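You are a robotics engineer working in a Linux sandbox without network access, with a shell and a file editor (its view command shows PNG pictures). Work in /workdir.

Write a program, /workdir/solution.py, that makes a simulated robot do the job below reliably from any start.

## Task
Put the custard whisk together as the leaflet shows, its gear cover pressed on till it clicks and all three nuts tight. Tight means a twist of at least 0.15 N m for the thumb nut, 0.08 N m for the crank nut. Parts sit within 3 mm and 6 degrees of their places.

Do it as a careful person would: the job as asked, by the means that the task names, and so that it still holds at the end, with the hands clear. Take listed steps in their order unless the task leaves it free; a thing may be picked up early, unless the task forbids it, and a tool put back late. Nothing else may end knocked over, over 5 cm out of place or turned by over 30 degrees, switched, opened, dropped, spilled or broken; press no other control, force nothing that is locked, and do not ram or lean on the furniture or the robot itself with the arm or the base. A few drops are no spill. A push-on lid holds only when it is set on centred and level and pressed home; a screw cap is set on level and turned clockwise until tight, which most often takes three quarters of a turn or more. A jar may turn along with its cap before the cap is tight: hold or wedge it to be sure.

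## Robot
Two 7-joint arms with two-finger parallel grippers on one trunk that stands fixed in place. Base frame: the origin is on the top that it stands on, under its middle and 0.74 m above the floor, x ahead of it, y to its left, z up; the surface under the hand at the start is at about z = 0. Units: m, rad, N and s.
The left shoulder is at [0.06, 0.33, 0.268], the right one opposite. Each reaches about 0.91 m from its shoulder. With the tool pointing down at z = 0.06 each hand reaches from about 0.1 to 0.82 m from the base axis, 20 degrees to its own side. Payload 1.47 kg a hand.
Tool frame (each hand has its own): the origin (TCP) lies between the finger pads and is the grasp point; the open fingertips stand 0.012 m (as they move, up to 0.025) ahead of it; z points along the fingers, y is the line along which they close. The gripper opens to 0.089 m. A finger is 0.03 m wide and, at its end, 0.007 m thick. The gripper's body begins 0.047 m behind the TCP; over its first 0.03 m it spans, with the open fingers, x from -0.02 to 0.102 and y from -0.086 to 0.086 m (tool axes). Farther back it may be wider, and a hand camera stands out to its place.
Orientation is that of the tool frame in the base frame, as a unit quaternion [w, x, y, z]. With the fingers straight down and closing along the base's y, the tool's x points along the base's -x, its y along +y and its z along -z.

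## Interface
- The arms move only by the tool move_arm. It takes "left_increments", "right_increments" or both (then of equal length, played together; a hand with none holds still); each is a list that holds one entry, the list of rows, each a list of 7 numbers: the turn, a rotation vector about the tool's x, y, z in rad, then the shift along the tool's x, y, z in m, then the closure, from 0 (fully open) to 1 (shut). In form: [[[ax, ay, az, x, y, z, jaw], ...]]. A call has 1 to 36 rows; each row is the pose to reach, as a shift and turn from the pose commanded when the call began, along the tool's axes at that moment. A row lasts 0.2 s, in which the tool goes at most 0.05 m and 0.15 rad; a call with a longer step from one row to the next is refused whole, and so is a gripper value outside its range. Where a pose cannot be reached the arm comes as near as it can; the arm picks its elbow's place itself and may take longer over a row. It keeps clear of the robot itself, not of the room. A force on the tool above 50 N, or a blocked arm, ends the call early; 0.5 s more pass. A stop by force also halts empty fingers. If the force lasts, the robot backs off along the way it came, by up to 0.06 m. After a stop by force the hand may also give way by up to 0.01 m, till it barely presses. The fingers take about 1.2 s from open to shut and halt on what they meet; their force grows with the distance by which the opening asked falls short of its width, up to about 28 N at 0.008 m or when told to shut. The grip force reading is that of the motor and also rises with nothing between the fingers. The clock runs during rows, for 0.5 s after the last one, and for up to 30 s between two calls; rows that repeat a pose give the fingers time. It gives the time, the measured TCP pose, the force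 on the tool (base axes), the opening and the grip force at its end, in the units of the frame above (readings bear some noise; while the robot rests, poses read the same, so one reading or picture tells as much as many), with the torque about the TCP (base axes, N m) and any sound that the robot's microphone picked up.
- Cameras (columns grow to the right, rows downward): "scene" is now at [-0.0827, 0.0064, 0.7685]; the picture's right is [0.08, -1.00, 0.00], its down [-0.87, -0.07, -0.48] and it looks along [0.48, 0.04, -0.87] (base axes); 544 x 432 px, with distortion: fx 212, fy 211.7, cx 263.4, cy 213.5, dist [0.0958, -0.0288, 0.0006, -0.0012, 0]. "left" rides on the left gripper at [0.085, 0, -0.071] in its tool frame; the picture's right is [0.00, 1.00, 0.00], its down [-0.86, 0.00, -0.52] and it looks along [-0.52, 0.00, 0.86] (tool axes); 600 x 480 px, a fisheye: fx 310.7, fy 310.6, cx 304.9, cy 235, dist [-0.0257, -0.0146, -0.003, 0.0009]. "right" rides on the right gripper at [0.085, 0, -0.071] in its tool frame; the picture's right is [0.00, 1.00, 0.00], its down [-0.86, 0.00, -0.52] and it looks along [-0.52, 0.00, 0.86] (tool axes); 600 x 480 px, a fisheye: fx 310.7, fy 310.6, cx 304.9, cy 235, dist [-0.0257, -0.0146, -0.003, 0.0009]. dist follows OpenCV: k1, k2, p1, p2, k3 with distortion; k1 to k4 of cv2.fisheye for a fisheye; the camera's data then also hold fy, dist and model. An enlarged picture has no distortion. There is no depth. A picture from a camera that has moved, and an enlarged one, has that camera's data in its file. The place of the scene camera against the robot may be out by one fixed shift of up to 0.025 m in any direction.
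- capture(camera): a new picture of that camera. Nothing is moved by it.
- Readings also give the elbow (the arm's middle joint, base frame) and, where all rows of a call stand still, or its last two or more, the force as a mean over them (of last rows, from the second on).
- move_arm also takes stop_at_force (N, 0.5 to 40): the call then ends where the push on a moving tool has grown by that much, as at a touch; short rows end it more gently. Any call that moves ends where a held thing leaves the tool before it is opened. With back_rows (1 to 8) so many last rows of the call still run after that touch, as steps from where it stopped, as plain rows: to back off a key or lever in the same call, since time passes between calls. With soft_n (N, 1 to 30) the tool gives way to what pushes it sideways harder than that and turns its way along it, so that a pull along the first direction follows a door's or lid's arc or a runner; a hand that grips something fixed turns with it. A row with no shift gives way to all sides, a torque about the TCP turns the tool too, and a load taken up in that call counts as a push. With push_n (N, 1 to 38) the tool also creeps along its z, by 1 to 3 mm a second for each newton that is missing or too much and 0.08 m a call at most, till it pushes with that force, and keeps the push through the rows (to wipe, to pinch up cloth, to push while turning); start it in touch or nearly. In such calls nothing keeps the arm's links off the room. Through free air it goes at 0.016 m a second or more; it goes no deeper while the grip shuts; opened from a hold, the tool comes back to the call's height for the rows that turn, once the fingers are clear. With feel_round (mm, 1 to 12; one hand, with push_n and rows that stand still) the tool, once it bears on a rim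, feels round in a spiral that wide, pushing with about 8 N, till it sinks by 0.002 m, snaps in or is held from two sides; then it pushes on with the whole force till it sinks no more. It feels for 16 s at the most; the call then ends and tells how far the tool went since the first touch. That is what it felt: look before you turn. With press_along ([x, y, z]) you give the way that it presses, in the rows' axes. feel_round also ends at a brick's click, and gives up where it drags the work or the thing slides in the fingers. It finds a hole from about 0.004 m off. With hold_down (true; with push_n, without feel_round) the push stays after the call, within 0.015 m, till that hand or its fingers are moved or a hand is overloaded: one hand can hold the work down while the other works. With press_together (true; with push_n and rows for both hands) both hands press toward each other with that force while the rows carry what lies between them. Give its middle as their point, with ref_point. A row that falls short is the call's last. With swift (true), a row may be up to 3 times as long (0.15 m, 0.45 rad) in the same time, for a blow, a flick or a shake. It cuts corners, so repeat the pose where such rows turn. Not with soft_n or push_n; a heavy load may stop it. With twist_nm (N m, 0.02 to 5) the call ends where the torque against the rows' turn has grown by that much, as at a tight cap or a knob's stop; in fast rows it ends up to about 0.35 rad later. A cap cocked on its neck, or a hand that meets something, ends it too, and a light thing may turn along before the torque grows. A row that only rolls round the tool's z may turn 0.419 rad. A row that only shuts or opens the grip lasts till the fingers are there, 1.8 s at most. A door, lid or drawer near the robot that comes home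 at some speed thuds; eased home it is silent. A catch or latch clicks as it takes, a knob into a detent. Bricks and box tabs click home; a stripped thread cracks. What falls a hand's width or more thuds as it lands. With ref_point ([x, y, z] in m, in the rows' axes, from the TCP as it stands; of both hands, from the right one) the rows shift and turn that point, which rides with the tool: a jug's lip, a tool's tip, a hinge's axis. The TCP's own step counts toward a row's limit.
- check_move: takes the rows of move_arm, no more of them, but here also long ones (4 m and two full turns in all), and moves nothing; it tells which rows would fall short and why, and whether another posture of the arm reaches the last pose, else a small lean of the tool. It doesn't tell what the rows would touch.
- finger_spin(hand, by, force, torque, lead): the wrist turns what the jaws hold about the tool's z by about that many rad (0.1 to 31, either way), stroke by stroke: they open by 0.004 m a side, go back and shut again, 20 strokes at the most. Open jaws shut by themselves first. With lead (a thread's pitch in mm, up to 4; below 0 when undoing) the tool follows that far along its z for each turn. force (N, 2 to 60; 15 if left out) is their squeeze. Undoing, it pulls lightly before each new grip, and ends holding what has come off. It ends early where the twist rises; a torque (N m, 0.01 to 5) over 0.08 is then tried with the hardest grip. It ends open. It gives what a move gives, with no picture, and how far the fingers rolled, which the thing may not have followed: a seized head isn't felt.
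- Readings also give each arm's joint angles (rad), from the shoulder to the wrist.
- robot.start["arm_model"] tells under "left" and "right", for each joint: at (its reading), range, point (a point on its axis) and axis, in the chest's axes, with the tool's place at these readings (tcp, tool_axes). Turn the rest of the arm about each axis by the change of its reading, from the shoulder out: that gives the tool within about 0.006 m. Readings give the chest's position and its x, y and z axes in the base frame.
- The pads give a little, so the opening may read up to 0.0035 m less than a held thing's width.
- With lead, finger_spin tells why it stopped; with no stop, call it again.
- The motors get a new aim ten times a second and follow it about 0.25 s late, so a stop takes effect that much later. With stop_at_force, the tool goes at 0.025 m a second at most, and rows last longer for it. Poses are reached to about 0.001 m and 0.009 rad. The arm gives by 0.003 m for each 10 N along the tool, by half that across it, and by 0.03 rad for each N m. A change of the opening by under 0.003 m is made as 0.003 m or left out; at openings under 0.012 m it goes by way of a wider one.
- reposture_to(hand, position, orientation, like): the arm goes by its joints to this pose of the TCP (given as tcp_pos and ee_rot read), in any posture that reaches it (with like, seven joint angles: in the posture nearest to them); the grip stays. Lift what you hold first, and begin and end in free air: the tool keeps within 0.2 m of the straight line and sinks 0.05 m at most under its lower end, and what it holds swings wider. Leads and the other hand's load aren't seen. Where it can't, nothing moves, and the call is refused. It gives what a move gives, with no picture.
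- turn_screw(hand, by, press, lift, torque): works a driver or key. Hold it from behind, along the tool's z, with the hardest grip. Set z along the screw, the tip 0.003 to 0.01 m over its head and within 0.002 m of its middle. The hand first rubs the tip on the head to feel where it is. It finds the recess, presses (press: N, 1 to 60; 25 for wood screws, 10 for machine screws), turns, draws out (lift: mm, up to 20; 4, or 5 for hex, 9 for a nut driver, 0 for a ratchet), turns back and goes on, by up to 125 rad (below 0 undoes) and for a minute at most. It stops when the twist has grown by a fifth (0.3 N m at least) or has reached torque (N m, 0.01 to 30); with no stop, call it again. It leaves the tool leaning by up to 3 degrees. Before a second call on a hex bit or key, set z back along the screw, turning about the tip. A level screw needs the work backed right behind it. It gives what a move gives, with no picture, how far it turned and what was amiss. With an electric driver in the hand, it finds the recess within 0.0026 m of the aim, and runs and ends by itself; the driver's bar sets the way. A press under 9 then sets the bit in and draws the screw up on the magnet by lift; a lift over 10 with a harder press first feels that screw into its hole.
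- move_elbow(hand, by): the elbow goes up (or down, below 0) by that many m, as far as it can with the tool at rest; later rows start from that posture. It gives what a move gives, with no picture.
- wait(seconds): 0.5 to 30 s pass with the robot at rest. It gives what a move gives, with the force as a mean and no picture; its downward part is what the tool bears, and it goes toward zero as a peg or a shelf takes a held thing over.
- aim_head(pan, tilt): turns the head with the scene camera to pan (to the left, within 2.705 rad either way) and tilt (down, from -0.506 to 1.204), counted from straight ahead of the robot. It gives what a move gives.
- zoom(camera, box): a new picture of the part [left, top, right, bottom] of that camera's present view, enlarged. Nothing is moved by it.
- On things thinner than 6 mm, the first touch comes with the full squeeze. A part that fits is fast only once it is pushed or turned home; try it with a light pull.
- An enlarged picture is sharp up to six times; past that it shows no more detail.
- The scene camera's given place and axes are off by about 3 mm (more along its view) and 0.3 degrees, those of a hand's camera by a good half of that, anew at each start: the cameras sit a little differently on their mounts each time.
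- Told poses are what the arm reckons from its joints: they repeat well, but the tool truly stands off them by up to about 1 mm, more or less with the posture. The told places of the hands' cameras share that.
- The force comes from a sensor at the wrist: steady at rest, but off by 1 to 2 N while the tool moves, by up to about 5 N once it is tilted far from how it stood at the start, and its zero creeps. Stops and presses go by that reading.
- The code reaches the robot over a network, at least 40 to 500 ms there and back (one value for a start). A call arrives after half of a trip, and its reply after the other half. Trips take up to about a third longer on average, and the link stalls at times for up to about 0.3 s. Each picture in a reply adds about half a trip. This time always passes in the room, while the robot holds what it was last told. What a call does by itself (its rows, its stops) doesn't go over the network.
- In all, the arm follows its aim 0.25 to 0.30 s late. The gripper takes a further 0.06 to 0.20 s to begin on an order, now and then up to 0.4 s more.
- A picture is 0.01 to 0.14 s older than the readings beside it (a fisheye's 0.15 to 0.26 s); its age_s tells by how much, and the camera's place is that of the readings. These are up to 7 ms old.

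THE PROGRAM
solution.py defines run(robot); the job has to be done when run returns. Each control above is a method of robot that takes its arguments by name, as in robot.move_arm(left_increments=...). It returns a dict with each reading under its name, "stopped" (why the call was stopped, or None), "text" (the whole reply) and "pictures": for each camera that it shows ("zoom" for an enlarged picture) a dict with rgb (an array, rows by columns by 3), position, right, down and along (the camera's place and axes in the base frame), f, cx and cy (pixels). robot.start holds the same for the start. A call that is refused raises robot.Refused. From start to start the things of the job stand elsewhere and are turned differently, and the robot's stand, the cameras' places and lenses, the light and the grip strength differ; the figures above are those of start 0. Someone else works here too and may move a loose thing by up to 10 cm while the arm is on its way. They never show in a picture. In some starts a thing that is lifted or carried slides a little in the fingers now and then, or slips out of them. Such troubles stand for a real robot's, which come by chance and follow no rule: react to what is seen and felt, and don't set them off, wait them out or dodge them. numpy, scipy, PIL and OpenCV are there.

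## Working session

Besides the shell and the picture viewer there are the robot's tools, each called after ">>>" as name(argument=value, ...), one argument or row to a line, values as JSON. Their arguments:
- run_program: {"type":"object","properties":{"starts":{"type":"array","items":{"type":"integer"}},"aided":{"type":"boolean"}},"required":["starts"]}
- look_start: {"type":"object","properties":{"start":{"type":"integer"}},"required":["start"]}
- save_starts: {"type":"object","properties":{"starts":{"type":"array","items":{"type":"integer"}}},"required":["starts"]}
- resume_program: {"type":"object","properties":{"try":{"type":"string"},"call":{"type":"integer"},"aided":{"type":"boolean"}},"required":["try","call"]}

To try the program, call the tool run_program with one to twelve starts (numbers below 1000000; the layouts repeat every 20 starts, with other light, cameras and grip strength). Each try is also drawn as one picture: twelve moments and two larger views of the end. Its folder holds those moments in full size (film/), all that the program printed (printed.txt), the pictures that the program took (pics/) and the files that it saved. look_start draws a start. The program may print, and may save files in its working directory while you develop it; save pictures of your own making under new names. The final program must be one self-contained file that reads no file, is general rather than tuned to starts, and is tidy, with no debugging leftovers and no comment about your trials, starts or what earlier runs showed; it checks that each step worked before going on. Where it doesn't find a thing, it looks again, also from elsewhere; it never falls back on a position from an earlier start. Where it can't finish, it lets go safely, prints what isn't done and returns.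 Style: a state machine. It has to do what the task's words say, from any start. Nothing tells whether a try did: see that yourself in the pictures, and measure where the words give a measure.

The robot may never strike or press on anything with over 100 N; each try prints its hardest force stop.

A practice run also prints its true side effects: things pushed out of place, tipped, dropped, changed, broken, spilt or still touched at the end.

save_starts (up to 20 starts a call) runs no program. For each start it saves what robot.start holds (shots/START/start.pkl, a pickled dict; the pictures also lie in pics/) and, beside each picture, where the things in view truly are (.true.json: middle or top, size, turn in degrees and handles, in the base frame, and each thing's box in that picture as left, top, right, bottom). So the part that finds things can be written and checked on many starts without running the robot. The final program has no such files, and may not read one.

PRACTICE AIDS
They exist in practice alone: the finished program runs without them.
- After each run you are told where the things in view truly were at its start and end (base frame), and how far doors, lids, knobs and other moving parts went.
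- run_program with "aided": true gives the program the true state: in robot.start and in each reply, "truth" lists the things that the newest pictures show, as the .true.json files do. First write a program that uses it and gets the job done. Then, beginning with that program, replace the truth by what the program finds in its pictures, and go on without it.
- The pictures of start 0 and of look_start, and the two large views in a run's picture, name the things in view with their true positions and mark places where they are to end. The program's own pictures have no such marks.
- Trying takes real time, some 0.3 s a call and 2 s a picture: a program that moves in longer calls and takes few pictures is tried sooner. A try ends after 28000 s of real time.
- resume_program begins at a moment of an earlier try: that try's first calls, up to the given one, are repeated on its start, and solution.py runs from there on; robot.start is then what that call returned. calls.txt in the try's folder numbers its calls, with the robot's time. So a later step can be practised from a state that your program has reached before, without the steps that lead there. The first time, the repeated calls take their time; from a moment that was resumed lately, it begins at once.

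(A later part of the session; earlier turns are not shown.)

```bash
cd /workdir; cat dev/p5_plan.py
```

```text
# ---------------------------------------------------------------------------------------------
# Room for the hand, and ways through it
# ---------------------------------------------------------------------------------------------

FLOOR_GAP = 2 * MM


def clearance(things, pose, opening, load=None, floor=True):
    """How near the hand, and points that ride with it, come to the table and these things (up to 30 mm)."""
    opening = round(opening / MM)
    boxes = hand_boxes(opening) * MM
    points = apply(pose, hand_points(opening) if load is None else np.vstack([hand_points(opening), load]))
    least = min(30 * MM, points[:, 2].min()) if floor else 30 * MM
    for thing in things:
        shape, local = thing.shape, inverse(thing.pose)
        if norm(thing.middle - pose[:3, 3] + 0.08 * pose[:3, 2]) > shape.radius + 0.24:
            continue
        skin = apply(inverse(pose) @ thing.pose, shape.skin)
        skin = skin[(np.abs(skin - [0.03, 0, -0.11]) < [0.11, 0.115, 0.17]).all(1), None]
        if len(skin):
            beyond = np.maximum(boxes[:, ::2] - skin, skin - boxes[:, 1::2])
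            least = min(least, (np.linalg.norm(np.maximum(beyond, 0), axis=2) + np.minimum(beyond.max(2), 0)).min())
        near = points[np.linalg.norm(points - thing.middle, axis=1) < shape.radius + 20 * MM]
        if len(near):
            least = min(least, shape.distance(apply(local, near)))
    return float(least)


def arm_clearance(things, arm, joints):
    """How near the wrist and forearm come to the table and the tall things on it."""
    points = arm.kinematics.chain(joints)[1]
    spine = np.vstack([np.linspace(points[3], points[5], 5), (points[5] + points[6]) / 2])
    least = spine[:, 2].min()
    for thing in things:
        if thing.kind in ("leaflet", "wall", "jar", "beater"):
            least = min(least, thing.shape.distance(apply(inverse(thing.pose), spine)))
    return least - 0.06


def strain(things, arm, pose):
    """How awkward a pose is for the arm; infinite where it cannot take it."""
    joints = arm.kinematics.posture(pose)
    margin = arm.kinematics.margin(joints)
    if margin < 0.07 or arm_clearance(things, arm, joints) < 10 * MM:
        return np.inf
    return 0.12 / margin + 0.15 / max(abs(joints[5]), 0.05)


def backed(pose, distance):
    return pose @ shift(-EZ * distance)


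def raised(pose, height):
    return shift(EZ * height) @ pose


def ways(arm, goal, load):
    """Paths to the goal: direct if it is close by, else over the top, rolling the wrist either way round."""
    start, shoulder = arm.pose, arm.kinematics.shoulder
    if norm((goal - start)[:2, 3]) < 0.09 and gap_between(start, goal)[1] < 50 * DEG:
        yield glide(start, goal, 0.03)
    points = hand_points(30) if load is None else np.vstack([hand_points(30), load])
    for floor in (0.125, 0.18, 0.23):
        first, last = (raised(pose, max(0.0, floor - apply(pose, points)[:, 2].min())) for pose in (start, goal))
        hub = shoulder + 0.3 * unit(((first + last)[:3, 3] / 2 - shoulder) * [1, 1, 0])
        hub[2] = max(first[2, 3], last[2, 3])
        for roll in (0, 3.8, -3.8):
            for middle in (glide(first, last, roll=roll), glide(first, last, roll=roll, round_about=shoulder),
                           glide(first, placed(first, hub)) + glide(placed(first, hub), placed(last, hub), roll=roll)
                           + glide(placed(last, hub), last)):
                yield glide(start, first, 0.03) + middle + glide(last, goal, 0.03)


def tightness(things, arm, path):
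    """How far the joints come within reach of their limits along a path, in sum."""
    joints, total = arm.joints, 0.0
    for pose in path[::-2][::-1]:
        joints = arm.kinematics.follow(pose, joints, 5)
        if joints is None or arm_clearance(things, arm, joints) < 0:
            return np.inf
        total += max(0.0, 0.12 - arm.kinematics.margin(joints))
    return total if arm.kinematics.margin(joints) > -0.05 else np.inf


def travel(table, arm, goal):
    """Takes the hand and its load to a pose by the first path that is clear."""
    things = [thing for thing in table.things if thing is not arm.load]
    load = apply(arm.grip, arm.load.shape.skin[::3]) if arm.load else None
    opening = max(arm.opening, arm.asked)
    least = min(15 * MM, *(clearance(things, pose, opening, load) - 2 * MM for pose in (arm.pose, goal)))
    doubtful = []
    for path in ways(arm, goal, load):
        if all(clearance(things, pose, opening, load) > least for pose in path):
            tight = tightness(things, arm, path)
            if tight == 0:
                return arm.follow(path + [goal])
            if tight < np.inf:
                doubtful.append((tight, path))
    for _, path in sorted(doubtful, key=lambda item: item[0])[:4]:
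        rows = path[::-(len(path) // 30 + 1)][::-1]
        if "fall short" not in arm.robot.check_move(**arm.rows(rows))["text"]:
            return arm.follow(path + [goal])
    raise Trouble(f"the {arm.side} arm has no clear way")


# ---------------------------------------------------------------------------------------------
# Choosing how to take hold of a part
# ---------------------------------------------------------------------------------------------

@dataclass
class Pinch:
    """Where the pads may close on a part: they touch it along an upright line (mm), a width apart."""
    low: float
    high: float
    width: float
    yaws: range = None
    fits: tuple = (0,)
    x: float = 0.0

    @property
    def line(self):
        return np.linspace([self.x, 0, self.low], [self.x, 0, self.high], 12) * MM


PINCHES = {
    "beater": [Pinch(73, 92, 7.9, fits=(0, 10, 20, 30, 40, 50, 60, 70)), Pinch(1, 14, 7.9, fits=())],
    "bridge": [Pinch(1.5, 10, 58, range(0, 360, 180))],
    "thumb nut": [Pinch(4.5, 18, 24.7)],
    "crank nut": [Pinch(4.5, 16, 22.7)],
    "small gear": [Pinch(2, 11, 33.2, range(0, 360, 30))],
    "large gear": [Pinch(23.5, 34, 14, range(0, 360, 60)), Pinch(14, 23, 20, fits=())],
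    "cover": [Pinch(7, 25, 58, range(0, 360, 180))],
    "crank": [Pinch(2, 12, 24.2, range(0, 360, 180)), Pinch(18, 36, 20.8, range(0, 360, 90), (), 54)],
}


@dataclass
class Grasp:
    """The tool's pose in the part's frame before the fingers shut, and the part's in the tool's after."""
    pose: np.ndarray
    grip: np.ndarray
    width: float
    opening: float
    cost: float


STANDOFF, RELEASE = 40 * MM, 9 * MM
RIGHTS_ITSELF = {"beater": 0, "crank": 24}  # from what tilt (degrees) a part that is let go falls flat


def aims(thing, fitting):
    """Cost, pinch, tool's pose on the line of contact, and skew for each way to come at a part as it lies.

    With a skew, the part turns into line on the table as the fingers shut."""
    up = thing.pose[2, :3]
    for pinch in PINCHES[thing.kind]:
        yaws = np.radians(pinch.yaws) if pinch.yaws else np.arctan2(up[1], up[0]) + np.arange(24) * 15 * DEG
        pitches = {sign * pitch for pitch in (pinch.fits if fitting else range(0, 181, 10)) for sign in (1, -1)}
        skews = (0, 12 * DEG, -12 * DEG) if abs(up[2]) < 0.6 or len(yaws) == 2 else (0,)
        for yaw, pitch in itertools.product(yaws, np.radians(sorted(pitches))):
            aim = tool_pose(pinch.line.mean(0), yaw, pitch)
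            lean, slope = angle_between(up, -aim[:3, 2]), abs(np.arcsin(up @ aim[:3, 1]))
            if lean < 52 * DEG and slope < (8 * DEG if pitch and pinch.yaws is None else 30 * DEG):
                cost = lean + 2 * slope + PINCHES[thing.kind].index(pinch)
                yield from ((cost + 6 * abs(skew), pinch, aim, skew) for skew in skews)
                yield from ((cost + 1.2, pinch, aim @ shift(EX * side * 7 * MM), 0) for side in (1, -1))


def roomy_grasp(others, thing, pinch, aim, skew):
    """The grasp that goes as deep and opens as wide as there is room for, or None."""
    width, line = pinch.width * MM, pinch.line
    skewed = shift(aim[:3, 3]) @ turn(thing.pose[2, :3] * skew) @ shift(-aim[:3, 3])
    deepest = norm(line[-1] - line[0]) / 2 * abs(aim[2, 2]) + 5 * MM * abs(aim[2, 0])
    for depth in np.arange(deepest, -4 * MM, -MM):
        held = backed(aim, tip_reach(width) - depth)
        x, _, z = apply(inverse(held), line).T
        contact = np.mean((np.abs(x) < 13 * MM) & (z < tip_reach(width) - 1.5 * MM))
        pose = thing.pose @ skewed @ held
        if contact < 0.45:
            return None
        if clearance(others, pose, width) > FLOOR_GAP:
            break
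    standing = [other for other in others if other.kind != "board"]
    for spare in (18 * MM, 12 * MM, 7 * MM):
        beside = min(clearance(standing, backed(pose, back), width + spare, floor=False) for back in (0, 0.02, STANDOFF))
        if beside > 2.5 * MM and clearance([*others, thing], pose, width + spare) > 0.8 * MM:
            cost = 1.5 * (1 - contact) + 30 * (18 * MM - spare) + 4 * MM / beside
            return Grasp(skewed @ held, inverse(held), width, width + spare, cost)
    return None


def best_pick(table, arms, thing, fitting, sequel):
    """The arm and grasp that best take a part, counting sequel(arm, grasp), the cost of what follows."""
    others = [other for other in table.things if other is not thing]
    options = []
    for (cost, pinch, aim, skew), arm in itertools.product(aims(thing, fitting), arms):
        pose = thing.pose @ aim
        outward = (pose[:3, 3] - arm.kinematics.shoulder) * [1, 1, 0]
        if norm(outward) < 0.68:
            cost += 2 * norm(outward) + 0.15 * angle_between(outward, pose[:3, 0])
            options.append((cost, arm, pinch, aim, skew))
    found, sequels = [], {}
    for cost, arm, pinch, aim, skew in sorted(options, key=lambda option: option[0])[:1200]:
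        grasp = roomy_grasp(others, thing, pinch, aim, skew)
        if grasp:
            cost += grasp.cost + max(strain(others, arm, backed(thing.pose @ grasp.pose, back)) for back in (0, STANDOFF))
        if grasp and cost < np.inf:
            key = arm, grasp.grip[:3, 0 if pinch.yaws else 2:].round(4).tobytes()
            if key not in sequels:
                sequels[key] = sequel(arm, grasp)
            if sequels[key] < np.inf:
                found.append((cost + sequels[key], arm, grasp))
        if len(found) == 12 or found and len(sequels) >= 10:
            break
    return min(found, key=lambda option: option[0])[1:] if found else None


def free_spots(table, thing, arm):
    """Flat places to put a part down, with the most room round them first."""
    others = [other for other in table.things if other is not thing and other.kind not in ("board", "wall")]
    outline = cKDTree(np.vstack([apply(other.pose, other.shape.skin) for other in others])[:, :2])
    far, middle = table.all("leaflet")[0].pose[:2, 3]
    spots = []
    for x, y in itertools.product(np.arange(0.14, far + 0.05, 0.02), middle + np.arange(-0.5, 0.5, 0.02)):
        spot = np.array([x, y, 0.0])
        room = outline.query(spot[:2])[0] - thing.shape.radius
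        distance = norm((spot - arm.kinematics.shoulder)[:2])
        if room > 15 * MM and 0.25 < distance < 0.56 and norm(spot[:2] - table.jar.pose[:2, 3]) > 0.1 and (
                x < far or abs(y - middle) > 0.22):
            floors = {table.floor(spot + point) for point in circle(thing.shape.radius + 8 * MM, 0, 8)}
            if len(floors) == 1:
                spots.append((min(room, 0.09) - 0.08 * norm(spot - thing.middle), spot + EZ * floors.pop()))
    chosen = []
    for _, spot in sorted(spots, key=lambda item: -item[0]):
        if len(chosen) < 5 and all(norm(spot - other) > 0.07 for other in chosen):
            chosen.append(spot)
    return chosen


def put_downs(thing, grip, spot, tilts):
    """Poses of the tool that leave a held part at a spot, tilted by one of these angles, with their costs."""
    axis = grip[:3, 2]
    upright = np.arctan2(-axis[0], -axis[2])
    corners = apply(grip, thing.shape.corners)
    for tilt, short in itertools.product(tilts, np.radians(range(0, RIGHTS_ITSELF.get(thing.kind, 16) + 1, 8))):
        pitch = wrap(upright + tilt)
        pitch -= np.sign(pitch) * min(short, abs(pitch))
        level = tool_pose(np.zeros(3), 0, pitch)
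        lowest = apply(level, corners)[:, 2].min()
        drop = max(0.0, lowest + 0.8 * MM - apply(level, hand_points(25))[:, 2].min())
        if abs(pitch) < 67 * DEG and drop < (14 if abs(pitch) < 10 * DEG else 4) * MM:
            middle = apply(level @ grip, thing.shape.middle)
            level = shift([-middle[0], -middle[1], drop - lowest]) @ level
            for yaw in np.arange(12) * 30 * DEG:
                yield 1.5 * abs(pitch) + 2 * short + drop / (5 * MM), shift(spot) @ spin(yaw) @ level


def retake_cost(things, arm, thing, pose):
    """How awkward a part would be to take again: from above, or leaning over its head if it lies."""
    up = pose[:3, 2]
    point, lying = apply(pose, PINCHES[thing.kind][0].line.mean(0)), abs(up[2]) < 0.6
    toward = np.arctan2(up[1], up[0]) if lying else yaw_of(pose)
    tools = [backed(tool_pose(point, toward + yaw, sign * lying * 25 * DEG), 28 * MM) for yaw, sign in ((0, -1), (np.pi, 1))]
    return min(5.0, *(strain(things, arm, tool) + 10 * MM / max(clearance(things, tool, 45 * MM, floor=False), 1e-6)
                      for tool in tools))


def plan_put_down(table, arm, thing, grip, opening, tilts, spots):
    """The cost and the tool's pose of the best way to put a part down, or None."""
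    others = [other for other in table.things if other is not thing]
    beside = [other for other in others if other.kind != "board"]
    for spot in spots:
        options = []
        for cost, pose in sorted(put_downs(thing, grip, spot, tilts), key=lambda item: item[0])[:24]:
            room = clearance(beside, raised(pose, 12 * MM), opening, apply(grip, thing.shape.corners))
            if room > 10 * MM and clearance(others, pose, opening) > 0.5 * MM:
                cost += max(strain(others, arm, pose), strain(others, arm, backed(pose, STANDOFF)))
                options.append((cost + retake_cost(beside, arm, thing, pose @ grip), pose))
        best = min(options, key=lambda item: item[0], default=(np.inf, None))
        if best[0] < np.inf:
            return best
    return None
```

```bash
cd /workdir; cat dev/p6_job.py
```

```text
# ---------------------------------------------------------------------------------------------
# The leaflet's steps, and the state machine that goes through them
# ---------------------------------------------------------------------------------------------

@dataclass(eq=False)
class Step:
    """A part's seat in the jar's frame and the way to it (mm).

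    entry: the height over the seat at which the part meets its peg or socket. gap: the room above that which
    lets the camera see both. period: the turn (degrees) after which it fits again. catch: the height at which
    it rests before it is screwed or pressed home. twist: what a nut is tightened to (N m)."""
    kind: str
    x: float
    z: float
    entry: float
    gap: float
    period: int
    catch: float = 0.0
    twist: float = 0.0
    done: bool = False
    setbacks: float = 0

    def seats(self, base=None):
        base = shift([self.x * MM, 0, self.z * MM]) if base is None else base
        return [base @ spin(yaw * DEG) for yaw in range(0, 360, self.period)]

    @property
    def hover(self):
        return (self.entry + self.gap) * MM


def leaflet_steps():
    return [*(Step("beater", side * SOCKET_X, SOCKET_FLOOR, 18, 6, 15) for side in (-1, 1)),
            Step("bridge", 0, LUG_TOP, 31, 6, 180),
            *(Step("thumb nut", side * STUD_X, 91.5, 13.5, 13, 15, 7, 0.24) for side in (-1, 1)),
            *(Step("small gear", side * SOCKET_X, 95.5, 17, 22, 90) for side in (-1, 1)),
            Step("large gear", 0, 95.5, 48.3, 29, 60),
            Step("cover", 0, 91.5, 52.3, 6, 180, 3),
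            Step("crank", 0, 118.5, 25.3, 14, 180),
            Step("crank nut", 0, 130.5, 13.3, 13, 15, 7, 0.14)]


STATIONS = {"left": (0.25, 0.43, 0.60), "right": (-0.12, -0.30, -0.48)}
MOST_SETBACKS = 9


def station(arm, y, again=0):
    """A pose to look over the table from; each further search looks from elsewhere."""
    x, z, lean = ((0.33, 0.30, -15), (0.40, 0.24, -22), (0.29, 0.26, -5))[again % 3]
    return tool_pose([x, y, z], 90 * DEG if arm.side == "left" else -90 * DEG, lean * DEG)


class Job:
    """Each state is a method that returns the next state's name, or raises Trouble."""

    def __init__(self, robot):
        self.robot = robot
        self.arms = [Arm(robot, side) for side in ("left", "right")]
        self.table = Table(self.arms)
        self.steps = leaflet_steps()
        self.step, self.arm = self.steps[0], self.arms[0]
        self.thing = self.grasp = self.seat = self.view = None
        self.fitting = self.jar_known = False
        self.surveys = self.misses = self.rise = 0

    def run(self):
        state = "survey"
        while state:
            state = self.advance(state)

    def advance(self, state):
        try:
            return getattr(self, state)()
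        except (Trouble, self.robot.Refused) as trouble:
            self.set_back(trouble)
            if state == "finish":
                return "report"
            return "recover" if self.step.setbacks <= MOST_SETBACKS else "finish"

    def set_back(self, why, weight=1.0):
        print(f"{self.step.kind}: {why}")
        self.step.setbacks += weight

    # ----- moving about -----

    def use(self, arm):
        """Makes this the working arm, with the other one out of its way."""
        for other in self.arms:
            if other is not arm:
                self.park(other)
        self.arm = arm

    def park(self, arm):
        pose = station(arm, STATIONS[arm.side][-1])
        if gap_between(arm.pose, pose)[0] > 20 * MM:
            travel(self.table, arm, pose)

    def go_to_see(self, thing, distance):
        """Takes a hand to where its camera sees a thing well, and not from where it looked before."""
        options, hiders = [], self.table.hiders(thing)
        for arm, yaw, pitch in itertools.product(self.arms, np.arange(12) * 30 * DEG, np.radians([10, -20, 35])):
            tool = backed(tool_pose(thing.middle, yaw, pitch), distance)
            if norm((tool[:3, 3] - arm.kinematics.shoulder)[:2]) < 0.68:
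                view = View(arm.lens["rgb"], tool @ arm.mount, 200, (300, 240), hiders)
                cost = 5 * (1 - share_seen(thing.shape, thing.pose, view)) + abs(pitch - 10 * DEG)
                cost += 0.25 * gap_between(arm.pose, tool)[1] + 2 * norm(thing.middle - arm.kinematics.shoulder)
                cost += sum(max(0.0, 2 - 15 * norm(view.eye - eye)) for eye in thing.looks)
                options.append((cost, arm, tool))
        options = [(cost + strain(self.table.things, arm, tool), arm, tool)
                   for cost, arm, tool in sorted(options, key=lambda option: option[0])[:40]
                   if clearance(self.table.things, tool, WIDEST) > 20 * MM]
        cost, arm, tool = min(options, key=lambda option: option[0], default=(np.inf, None, None))
        if cost == np.inf:
            raise Trouble("there is no place to look from")
        self.use(arm)
        arm.asked = WIDEST
        travel(self.table, arm, tool)
        thing.looks.append((arm.pose @ arm.mount)[:3, 3])

    def let_go(self):
        arm = self.arm
        arm.load = None
        arm.set_opening(min(self.grasp.width + RELEASE, WIDEST))
        clear = backed(arm.pose, 10 * MM)
        arm.follow(glide(arm.aim, clear, 4 * MM) + glide(clear, backed(clear, 50 * MM), 15 * MM))

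    # ----- finding things -----

    def overview(self, arm, y):
        arm.asked = WIDEST
        travel(self.table, arm, station(arm, y, self.surveys))
        if arm.mount is arm.told_mount:
            arm.calibrate()
        return stitched(arm.picture([75, 30, 320, 275]), arm.picture([290, 30, 535, 275]))

    def survey(self):
        """Looks over the whole table."""
        views = []
        for arm in self.arms:
            if views or self.surveys:
                self.use(arm)
            own = [self.overview(arm, y) for y in STATIONS[arm.side]]
            arm.white = table_colour(own)
            for view in own:
                view.white = arm.white
            views += own
        self.surveys += 1
        self.table.find_fixtures(views)
        self.jar_known = True
        for kind in KINDS:
            self.table.find(kind, views)
        return "choose"

    def choose(self):
        """Takes up the leaflet's next step."""
        steps = [step for step in self.steps if not step.done]
        if not steps or steps[0].setbacks > MOST_SETBACKS:
            return "finish"
        self.step, self.misses = steps[0], 0
        loose = self.table.loose(self.step.kind)
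        if not loose:
            self.set_back("it was not found")
            return "survey"
        self.thing = min(loose, key=lambda thing: len(thing.looks) + tilt_of(thing.pose) / 2 - thing.score)
        return "look"

    def look(self):
        """Sees from close by whether the part is there and how it lies."""
        thing, table = self.thing, self.table
        self.go_to_see(thing, 0.085 + 0.5 * thing.shape.radius)
        self.view = self.arm.picture_of(thing.corners, 14 * MM)
        fit = max(table.identify(thing.kind, thing.middle, [self.view], thing),
                  table.measure(thing.kind, thing.pose, [self.view], 3 * MM, thing), key=lambda fit: fit.support)
        fit = table.measure(thing.kind, fit.pose, [self.view], 1.2 * MM, thing)
        note("look " + thing.kind, fit, [self.view])
        if fit.score < KINDS[thing.kind].sure:
            return "search"
        thing.pose = phased(thing.kind, table.levelled(thing.kind, fit.pose), self.view)
        return "plan"

    def search(self):
        """The part is not where it was: looks round that place, before the whole table is gone over again."""
        thing, table = self.thing, self.table
        self.set_back(f"the {thing.kind} is not where it was", 0.5)
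        table.forget(thing)
        place = thing.middle * [1, 1, 0]
        self.go_to_see(Thing("board", shift(place), looks=thing.looks), 0.2)
        view = self.arm.picture_of(place + circle(0.11 + thing.shape.radius, 0, 8))
        table.find(thing.kind, [view], 0.2, place)
        return "choose" if len(table.all(thing.kind)) == KINDS[thing.kind].count else "survey"

    def seek_jar(self):
        """The jar is not where it was: looks for it from higher up."""
        arm = self.arm
        self.set_back("the jar is not where it was")
        arm.feel(raised(arm.pose, 60 * MM), 15, 10 * MM)
        travel(self.table, arm, placed(arm.pose, [*arm.place[:2], max(arm.place[2], 0.3)]))
        self.table.find_jar([arm.picture_of(apply(self.table.jar.pose, circle(0.2, 0.08, 8)))])
        self.jar_known = True
        return "carry" if arm.load else "check"

    # ----- taking a part -----

    def mountings(self, arm, grip, width, seats):
        """Cost, seat and the least height (m) to which the hand can take it, for each way to mount the held part."""
        others = [other for other in self.table.things if other is not self.thing]
        options = []
        for seat in seats:
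            tool = self.table.jar.pose @ seat @ inverse(grip)
            low = next((low for low in np.arange(0, 1 if self.step.kind == "cover" else 8, 2) * MM
                        if clearance(others, raised(tool, low), width + RELEASE) > 0.3 * MM), None)
            room = 0 if low is None else clearance(others, raised(tool, low + 8 * MM), width + RELEASE)
            if room > 2 * MM:
                cost = max(strain(others, arm, raised(tool, up)) for up in (0, self.step.hover))
                options.append((cost + (low + 5 * MM) / room + low / MM + angle_between(tool[:3, 2], -EZ), seat, low))
        return [option for option in options if option[0] < np.inf]

    def resting_place(self, arm, grip, width):
        """Cost and tool's pose to put the part down: upright, or on its side if it cannot be turned so far."""
        thing, spots = self.thing, free_spots(self.table, self.thing, arm)
        lying = tilt_of(thing.pose) > (45 if thing.kind == "beater" else 125) * DEG
        return plan_put_down(self.table, arm, thing, grip, width + RELEASE, (np.pi / 2, -np.pi / 2) if lying else (0.0,), spots)

    def plan(self):
        """Chooses a grasp that will do to mount the part, or else one to lay it down better."""
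        def mounting_cost(arm, grasp):
            return min((cost for cost, _, _ in self.mountings(arm, grasp.grip, grasp.width, self.step.seats())), default=np.inf)

        def put_down_cost(arm, grasp):
            return (self.resting_place(arm, grasp.grip, grasp.width) or [np.inf])[0]

        thing, wanted = self.thing, self.thing.kind == self.step.kind
        for self.fitting in (True, False) if wanted else (False,):
            best = best_pick(self.table, self.arms, thing, self.fitting, mounting_cost if self.fitting else put_down_cost)
            if best:
                arm, self.grasp = best
                self.use(arm)
                say("plan", arm.side, "fitting", self.fitting, "cost %.2f open %.0f" % (self.grasp.cost, self.grasp.opening / MM), "pitch %.0f" % (np.arctan2(-self.grasp.grip[0, 2], -self.grasp.grip[2, 2]) / DEG), pz(self.thing.pose @ self.grasp.pose))
                return "pick"
        neighbours = [other for kind in KINDS for other in self.table.loose(kind) if other is not thing
                      and norm(other.middle - thing.middle) < other.shape.radius + thing.shape.radius + 50 * MM]
        if not wanted or not neighbours or len(thing.looks) < 2:
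            raise Trouble(f"the {thing.kind} cannot be taken as it lies")
        self.thing = min(neighbours, key=lambda other: len(other.looks) * 20 * MM + other.shape.distance(apply(inverse(other.pose), thing.corners)))
        self.set_back(f"the {self.thing.kind} is in the way")
        return "look"

    def pick(self):
        arm, thing, grasp, table = self.arm, self.thing, self.grasp, self.table
        arm.asked = grasp.opening
        travel(table, arm, backed(thing.pose @ grasp.pose, STANDOFF))
        view = arm.picture_of(thing.corners)
        fit = table.measure(thing.kind, thing.pose, [view], 3 * MM, thing)
        if fit.score > 0.1:
            fit = table.measure(thing.kind, fit.pose, [view, self.view], 1.2 * MM, thing)
        note("pick " + thing.kind, fit, [view])
        pose = table.levelled(thing.kind, fit.pose)
        goal = pose @ grasp.pose
        say("   moved %.1f mm %.1f deg" % tuple(np.divide(gap_between(thing.pose @ grasp.pose, goal), (MM, DEG))))
        if fit.score < 0.15 or gap_between(thing.pose @ grasp.pose, goal)[0] > 5 * MM:
            self.set_back(f"the {thing.kind} does not lie as it did", 0.5)
            return "look"
        thing.pose = pose
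        arm.settle(backed(goal, 22 * MM), 1.2 * MM)
        arm.feel(goal, 6, 3 * MM)
        if gap_between(arm.pose, goal)[0] > 4 * MM:
            raise Trouble("the hand met something on its way down")
        arm.set_opening(0.0)
        if not -4.5 * MM < arm.opening - grasp.width < 2 * MM:
            raise Trouble("the fingers did not close on it as they should")
        arm.load, arm.grip = thing, grasp.grip
        clear = raised(arm.aim, 20 * MM)
        arm.follow(glide(arm.aim, clear, 5 * MM) + glide(clear, raised(clear, 25 * MM), 15 * MM))
        self.check_hold()
        return "carry" if self.fitting else "put_down"

    def holds(self):
        return self.arm.load is not None and self.arm.opening > self.grasp.width - 5 * MM

    def check_hold(self):
        if not self.holds():
            raise Trouble("it slipped out of the fingers")

    def measure_grip(self, view):
        """The held part's pose; it may have slid or swung between the pads."""
        arm, thing, fits = self.arm, self.thing, []
        pads = shift(EZ * (tip_reach(self.grasp.width) - 8 * MM))
        for x, z, pitch in [(0, 0, 0), *itertools.product((0, 5, -5), (0, 5, -5), (0, 12, -12))][::1]:
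            pose = arm.pose @ pads @ shift([x * MM, 0, z * MM]) @ turn(EY * pitch * DEG) @ inverse(pads) @ arm.grip
            for reach in (4 * MM, 1.2 * MM):
                fit = fit_edges(thing.shape, pose, [view], reach, ((3 * MM, 0.5 * MM, 2 * MM), (0.7 * DEG, 4 * DEG, 2 * DEG)),
                                arm.pose[:3, :3], least=0.1)
                pose = fit.pose
            fits.append(fit)
            if fits[0].score > 0.36:
                break
        fit = max(fits, key=lambda fit: fit.score + 0.04 * (fit is fits[0]))
        note("held " + thing.kind, fit, [view], thing.shape)
        say("   grip change", len(fits), (inverse(arm.pose) @ fit.pose - self.grasp.grip)[:3, 3] / MM, rotvec_of(inverse(arm.pose) @ fit.pose @ inverse(self.grasp.grip)) / DEG)
        if fit.score < 0.15:
            raise Trouble("it is not to be made out in the fingers")
        arm.grip = inverse(arm.pose) @ phased(thing.kind, fit.pose, view)
        return arm.pose @ arm.grip

    def put_down(self):
        arm, thing = self.arm, self.thing
        for hover in (40 * MM, 8 * MM):
            self.check_hold()
            place = self.resting_place(arm, arm.grip, self.grasp.width)
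            if place is None:
                raise Trouble("there is no place to put it down")
            travel(self.table, arm, raised(place[1], hover))
            if hover > 10 * MM:
                self.measure_grip(arm.picture_of(apply(arm.pose @ arm.grip, thing.shape.corners)))
        arm.feel(raised(place[1], -2 * MM), 5, MM)
        thing.pose, thing.looks, thing.score = arm.pose @ arm.grip, [], 2.0
        self.step.setbacks += 0.5
        self.let_go()
        return "choose" if self.jar_known else "survey"

    # ----- mounting it -----

    def goal(self):
        """The tool's pose at which the held part is in its seat."""
        return self.table.jar.pose @ self.seat @ inverse(self.arm.grip)

    def height(self):
        """How far the held part is over its seat."""
        return self.arm.pose[2, 3] - self.goal()[2, 3]

    def choose_seat(self, seats):
        options = self.mountings(self.arm, self.arm.grip, self.grasp.width, seats)
        if not options:
            raise Trouble("it cannot be mounted as it is held")
        _, self.seat, low = min(options, key=lambda option: option[0] + (
            0 if self.seat is None else gap_between(self.seat, option[1])[1]))
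        self.rise = max(low, self.step.catch * MM)

    def measure_whisk(self, view):
        """Finds the jar anew by all that is mounted on it, if need be in a wider picture; tells if it is there."""
        table, shape = self.table, self.table.whisk()
        hiders = [(thing.shape, thing.pose) for thing in table.things
                  if thing is self.thing or thing.kind in ("small gear", "large gear", "crank")]
        for wider in (False, True):
            if wider:
                view = self.arm.picture_of(apply(table.jar.pose, shape.corners))
            pose = table.jar.pose
            for reach in (4 * MM, 1.2 * MM):
                fit = fit_edges(shape, pose, [view.behind(hiders)], reach, ((4 * MM, 4 * MM, MM), (0.15 * DEG, 0.15 * DEG, 2 * DEG)),
                                most=2500, least=0.15)
                pose = fit.pose
            note("whisk", fit, [view.behind(hiders)], shape)
            self.jar_known = fit.score > (0.22 if wider else 0.3)
            if self.jar_known:
                table.move_jar(pose)
                break
        return self.jar_known

    def measure_peg(self, view):
        """Turns the seat to suit the square or hexagon that the part goes onto."""
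        step, table = self.step, self.table
        kind, period = {"small gear": ("beater", 90), "crank": ("large gear", 60)}[step.kind]
        peg = min(table.all(kind), key=lambda thing: norm((thing.pose - table.jar.pose @ self.seat)[:2, 3]))
        fit = keyed(kind, peg.pose, view.behind([(self.thing.shape, self.thing.pose)]), np.arange(-period / 2, period / 2, 7.5), 0.5 * MM)
        note("peg " + kind, fit, [view], KEYS[kind])
        found = inverse(table.jar.pose) @ fit.pose if fit.score > 0.3 else peg.seat
        base = shift([*((found + peg.seat)[:2, 3] / 2), step.z * MM]) @ spin(wrap(yaw_of(found), period * DEG))
        self.choose_seat(step.seats(base))

    def picture_over_seat(self, reach):
        """A picture of the held part and its seat, in which the part has been measured."""
        arm, step = self.arm, self.step
        self.check_hold()
        peg = apply(self.table.jar.pose @ self.seat, circle(reach, 0.5 * step.entry * MM, 4))
        held = apply(arm.pose @ arm.grip, self.thing.shape.corners)
        view = arm.picture_of(np.vstack([held[held @ arm.pose[:3, 0] > arm.place @ arm.pose[:3, 0] - 45 * MM], peg]))
        self.thing.pose = self.measure_grip(view)
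        return view

    def carry(self):
        """Brings the part high over its seat, and makes sure of the jar before going lower."""
        self.seat = None
        self.choose_seat(self.step.seats())
        top = max(thing.corners[:, 2].max() for thing in (self.table.jar, *self.table.fitted))
        travel(self.table, self.arm, raised(self.goal(), max(self.step.hover + 15 * MM, top + 8 * MM - self.step.z * MM)))
        return "align" if self.measure_whisk(self.picture_over_seat(0.06)) else "seek_jar"

    def align(self):
        """Holds the part just over its seat, by a picture that shows both."""
        arm, step = self.arm, self.step
        for _ in range(3):
            self.choose_seat(step.seats(self.seat))
            travel(self.table, arm, raised(self.goal(), step.hover))
            view = self.picture_over_seat(0.03)
            if not self.measure_whisk(view):
                return "seek_jar"
            if step.kind in ("small gear", "crank"):
                self.measure_peg(view)
            distance, angle = gap_between(arm.pose, raised(self.goal(), step.hover))
            say("   off by %.2f mm %.2f deg" % (distance / MM, angle / DEG), (raised(self.goal(), step.hover) - arm.pose)[:3, 3] / MM)
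            if distance < 3 * MM and angle < 5 * DEG:
                return "insert"
        raise Trouble("it does not stay in line with its seat")

    def lower(self):
        """Lowers the part till it bears; tells if that is as far down as it should go."""
        touched = self.arm.feel(raised(self.goal(), self.rise - 8 * MM), 7)["stopped"]
        self.check_hold()
        return bool(touched) and self.is_down()

    def is_down(self):
        say("   height %.1f" % (self.height() / MM), "lateral", (self.arm.pose - self.goal())[:2, 3] / MM)
        return abs(self.height() - self.rise) < (3.2 if self.step.twist else 5) * MM

    def insert(self):
        arm, step = self.arm, self.step
        arm.settle(raised(self.goal(), (step.entry + 3) * MM), 0.7 * MM)
        if self.lower() or self.height() > self.rise and self.coax():
            return "screw" if step.twist else "press" if step.catch else "square_up"
        self.misses += 1
        arm.feel(raised(arm.pose, step.hover - self.height()), 15, 4 * MM)
        if self.misses % 3 == 0:
            raise Trouble("it does not go into its seat")
        return "align"

    def coax(self):
        """Tries a keyed part a little turned to either side, and feels round for the hole, till it goes down."""
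        arm, seat = self.arm, self.seat
        TAG[0] = "stuck"; arm.picture_of(apply(arm.pose @ arm.grip, self.thing.shape.corners), 15 * MM)
        if self.step.kind in ("small gear", "large gear", "crank") and self.height() < 14 * MM:
            for angle in (6, -6, 12, -12):
                lifted, height = raised(arm.pose, 2 * MM), self.height() + 2 * MM
                self.seat = seat @ spin(angle * DEG)
                arm.follow([lifted, *glide(lifted, raised(self.goal(), height), 0.01), raised(self.goal(), height)])
                if self.lower():
                    return True
            return False
        arm.play([arm.aim] * 3, push_n=10, feel_round=2.5, press_along=[*map(float, -arm.pose[2, :3])])
        self.check_hold()
        return self.is_down() or self.step.period == 60 and self.height() < 14 * MM and self.coax()

    def square_up(self):
        """Turns a gear or the crank on its axle to stand as in the leaflet, so that the next gear meshes."""
        arm, step = self.arm, self.step
        if step.kind in ("small gear", "large gear", "crank"):
            before = self.seat
            self.choose_seat(step.seats(placed(np.eye(4), before[:3, 3])))
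            turned = wrap(yaw_of(self.seat) - yaw_of(before))
            if abs(turned) > 2 * DEG:
                axis = self.table.jar.pose @ before
                start = raised(arm.pose, 0.5 * MM)
                arm.follow([axis @ spin(angle) @ inverse(axis) @ start for angle in np.linspace(0, turned, int(abs(turned) / 0.1) + 2)])
            for peg in self.table.fitted:
                if peg.kind in ("beater", "large gear") and norm((peg.seat - before)[:2, 3]) < 5 * MM:
                    peg.seat = peg.seat @ spin(turned)
        return "release"

    def press(self):
        """Presses the cover home, till its click is heard."""
        arm = self.arm
        for force in (28, 36):
            reply = arm.feel(raised(arm.pose, -25 * MM), force, 0.8 * MM)
            say("   height %.1f" % (self.height() / MM), reply.get("heard"))
            if reply.get("heard"):
                return "release"
        raise Trouble("it does not click")

    def screw(self):
        """Runs a nut down its thread, from a grip that is in line with the stud, till it is tight."""
        arm, step, width = self.arm, self.step, self.grasp.width
        arm.load = None
        arm.set_opening(width + RELEASE)
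        arm.grip = inverse(tool_pose(EZ * (PINCHES[step.kind][0].low * MM + tip_reach(width))))
        self.seat = placed(spin(yaw_of(inverse(self.table.jar.pose) @ arm.pose @ arm.grip)), self.seat[:3, 3])
        arm.settle(raised(self.goal(), self.rise), 0.6 * MM)
        while self.height() > -2.5 * MM:
            reply = arm.read(self.robot.finger_spin(hand=arm.side, by=SPIN_BY, lead=1.0, torque=step.twist))
            say("   height %.1f" % (self.height() / MM), reply["stopped"], {k: v for k, v in reply.items() if k not in self.robot.start and "allow" not in k})
            if reply["stopped"] or SPIN_BY < 10:
                break
        self.seat = placed(spin(yaw_of(inverse(self.table.jar.pose) @ arm.pose @ arm.grip)), self.seat[:3, 3])
        return "release"

    def release(self):
        self.thing.seat = self.seat
        self.table.move_jar(self.table.jar.pose)
        self.let_go()
        return "check"

    def check(self):
        """Makes sure by a picture that the part sits in its seat."""
        arm, thing, step, table = self.arm, self.thing, self.step, self.table
        view = arm.picture_of(thing.corners, 25 * MM)
        if not self.measure_whisk(view):
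            return "seek_jar"
        view = view.behind(table.hiders(thing, *table.all("cover", "beater"), table.jar))
        fits = [fit_edges(thing.shape, raised(thing.pose, height * MM), [view], 2 * MM, ((MM, MM, 3 * MM), 2 * DEG), least=0.1)
                for height in np.arange(0, step.entry + 1, 4)]
        fit = max(fits, key=lambda fit: fit.score + 0.03 * (fit is fits[0]))
        note("seated " + thing.kind, fit, [view], thing.shape)
        off = inverse(thing.pose) @ fit.pose
        say("   sits", pz(off))
        step.done = fit.score > 0.15 and norm(off[:2, 3]) < 4 * MM and abs(off[2, 3]) < 5 * MM and tilt_of(off) < 5 * DEG
        if step.kind == "cover" or SPIN_BY < 10 and step.twist:
            step.done = True
        if not step.done:
            thing.pose, thing.seat = fit.pose, None
            self.set_back("it does not sit in its seat")
        return "choose"

    # ----- when something goes wrong, and the end -----

    def recover(self):
        """Gets the hand clear, and goes on from what is sure."""
        arm, thing = self.arm, self.thing
        arm.read(self.robot.wait(seconds=1))
        if self.holds():
            arm.feel(raised(arm.pose, 40 * MM), 20, 8 * MM)
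            return "put_down"
        dropped, arm.load = arm.load, None
        if dropped:
            thing.pose = shift(apply(arm.pose @ arm.grip, thing.shape.middle) * [1, 1, 0])
        elif arm.asked == 0:
            arm.set_opening(max(self.grasp.opening, arm.opening + RELEASE))
        if arm.place[2] < 0.2:
            arm.feel(backed(arm.pose, 40 * MM), 20, 8 * MM)
        if dropped:
            return "search"
        if not self.jar_known:
            return "survey"
        return "check" if thing and thing.seat is not None and thing.kind == self.step.kind and not self.step.done else "choose"

    def finish(self):
        """Sets down what a hand still holds, and takes both hands clear."""
        arm = self.arm
        if self.holds():
            for _ in range(4):
                if arm.feel(raised(arm.pose, -80 * MM), 6, 4 * MM)["stopped"]:
                    break
            self.let_go()
        for arm in self.arms:
            self.park(arm)
        return "report"

    def report(self):
        missing = [step.kind for step in self.steps if not step.done]
        print("Not done: " + ", ".join(missing) if missing else "The whisk is together.")


SPIN_BY = 31
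```

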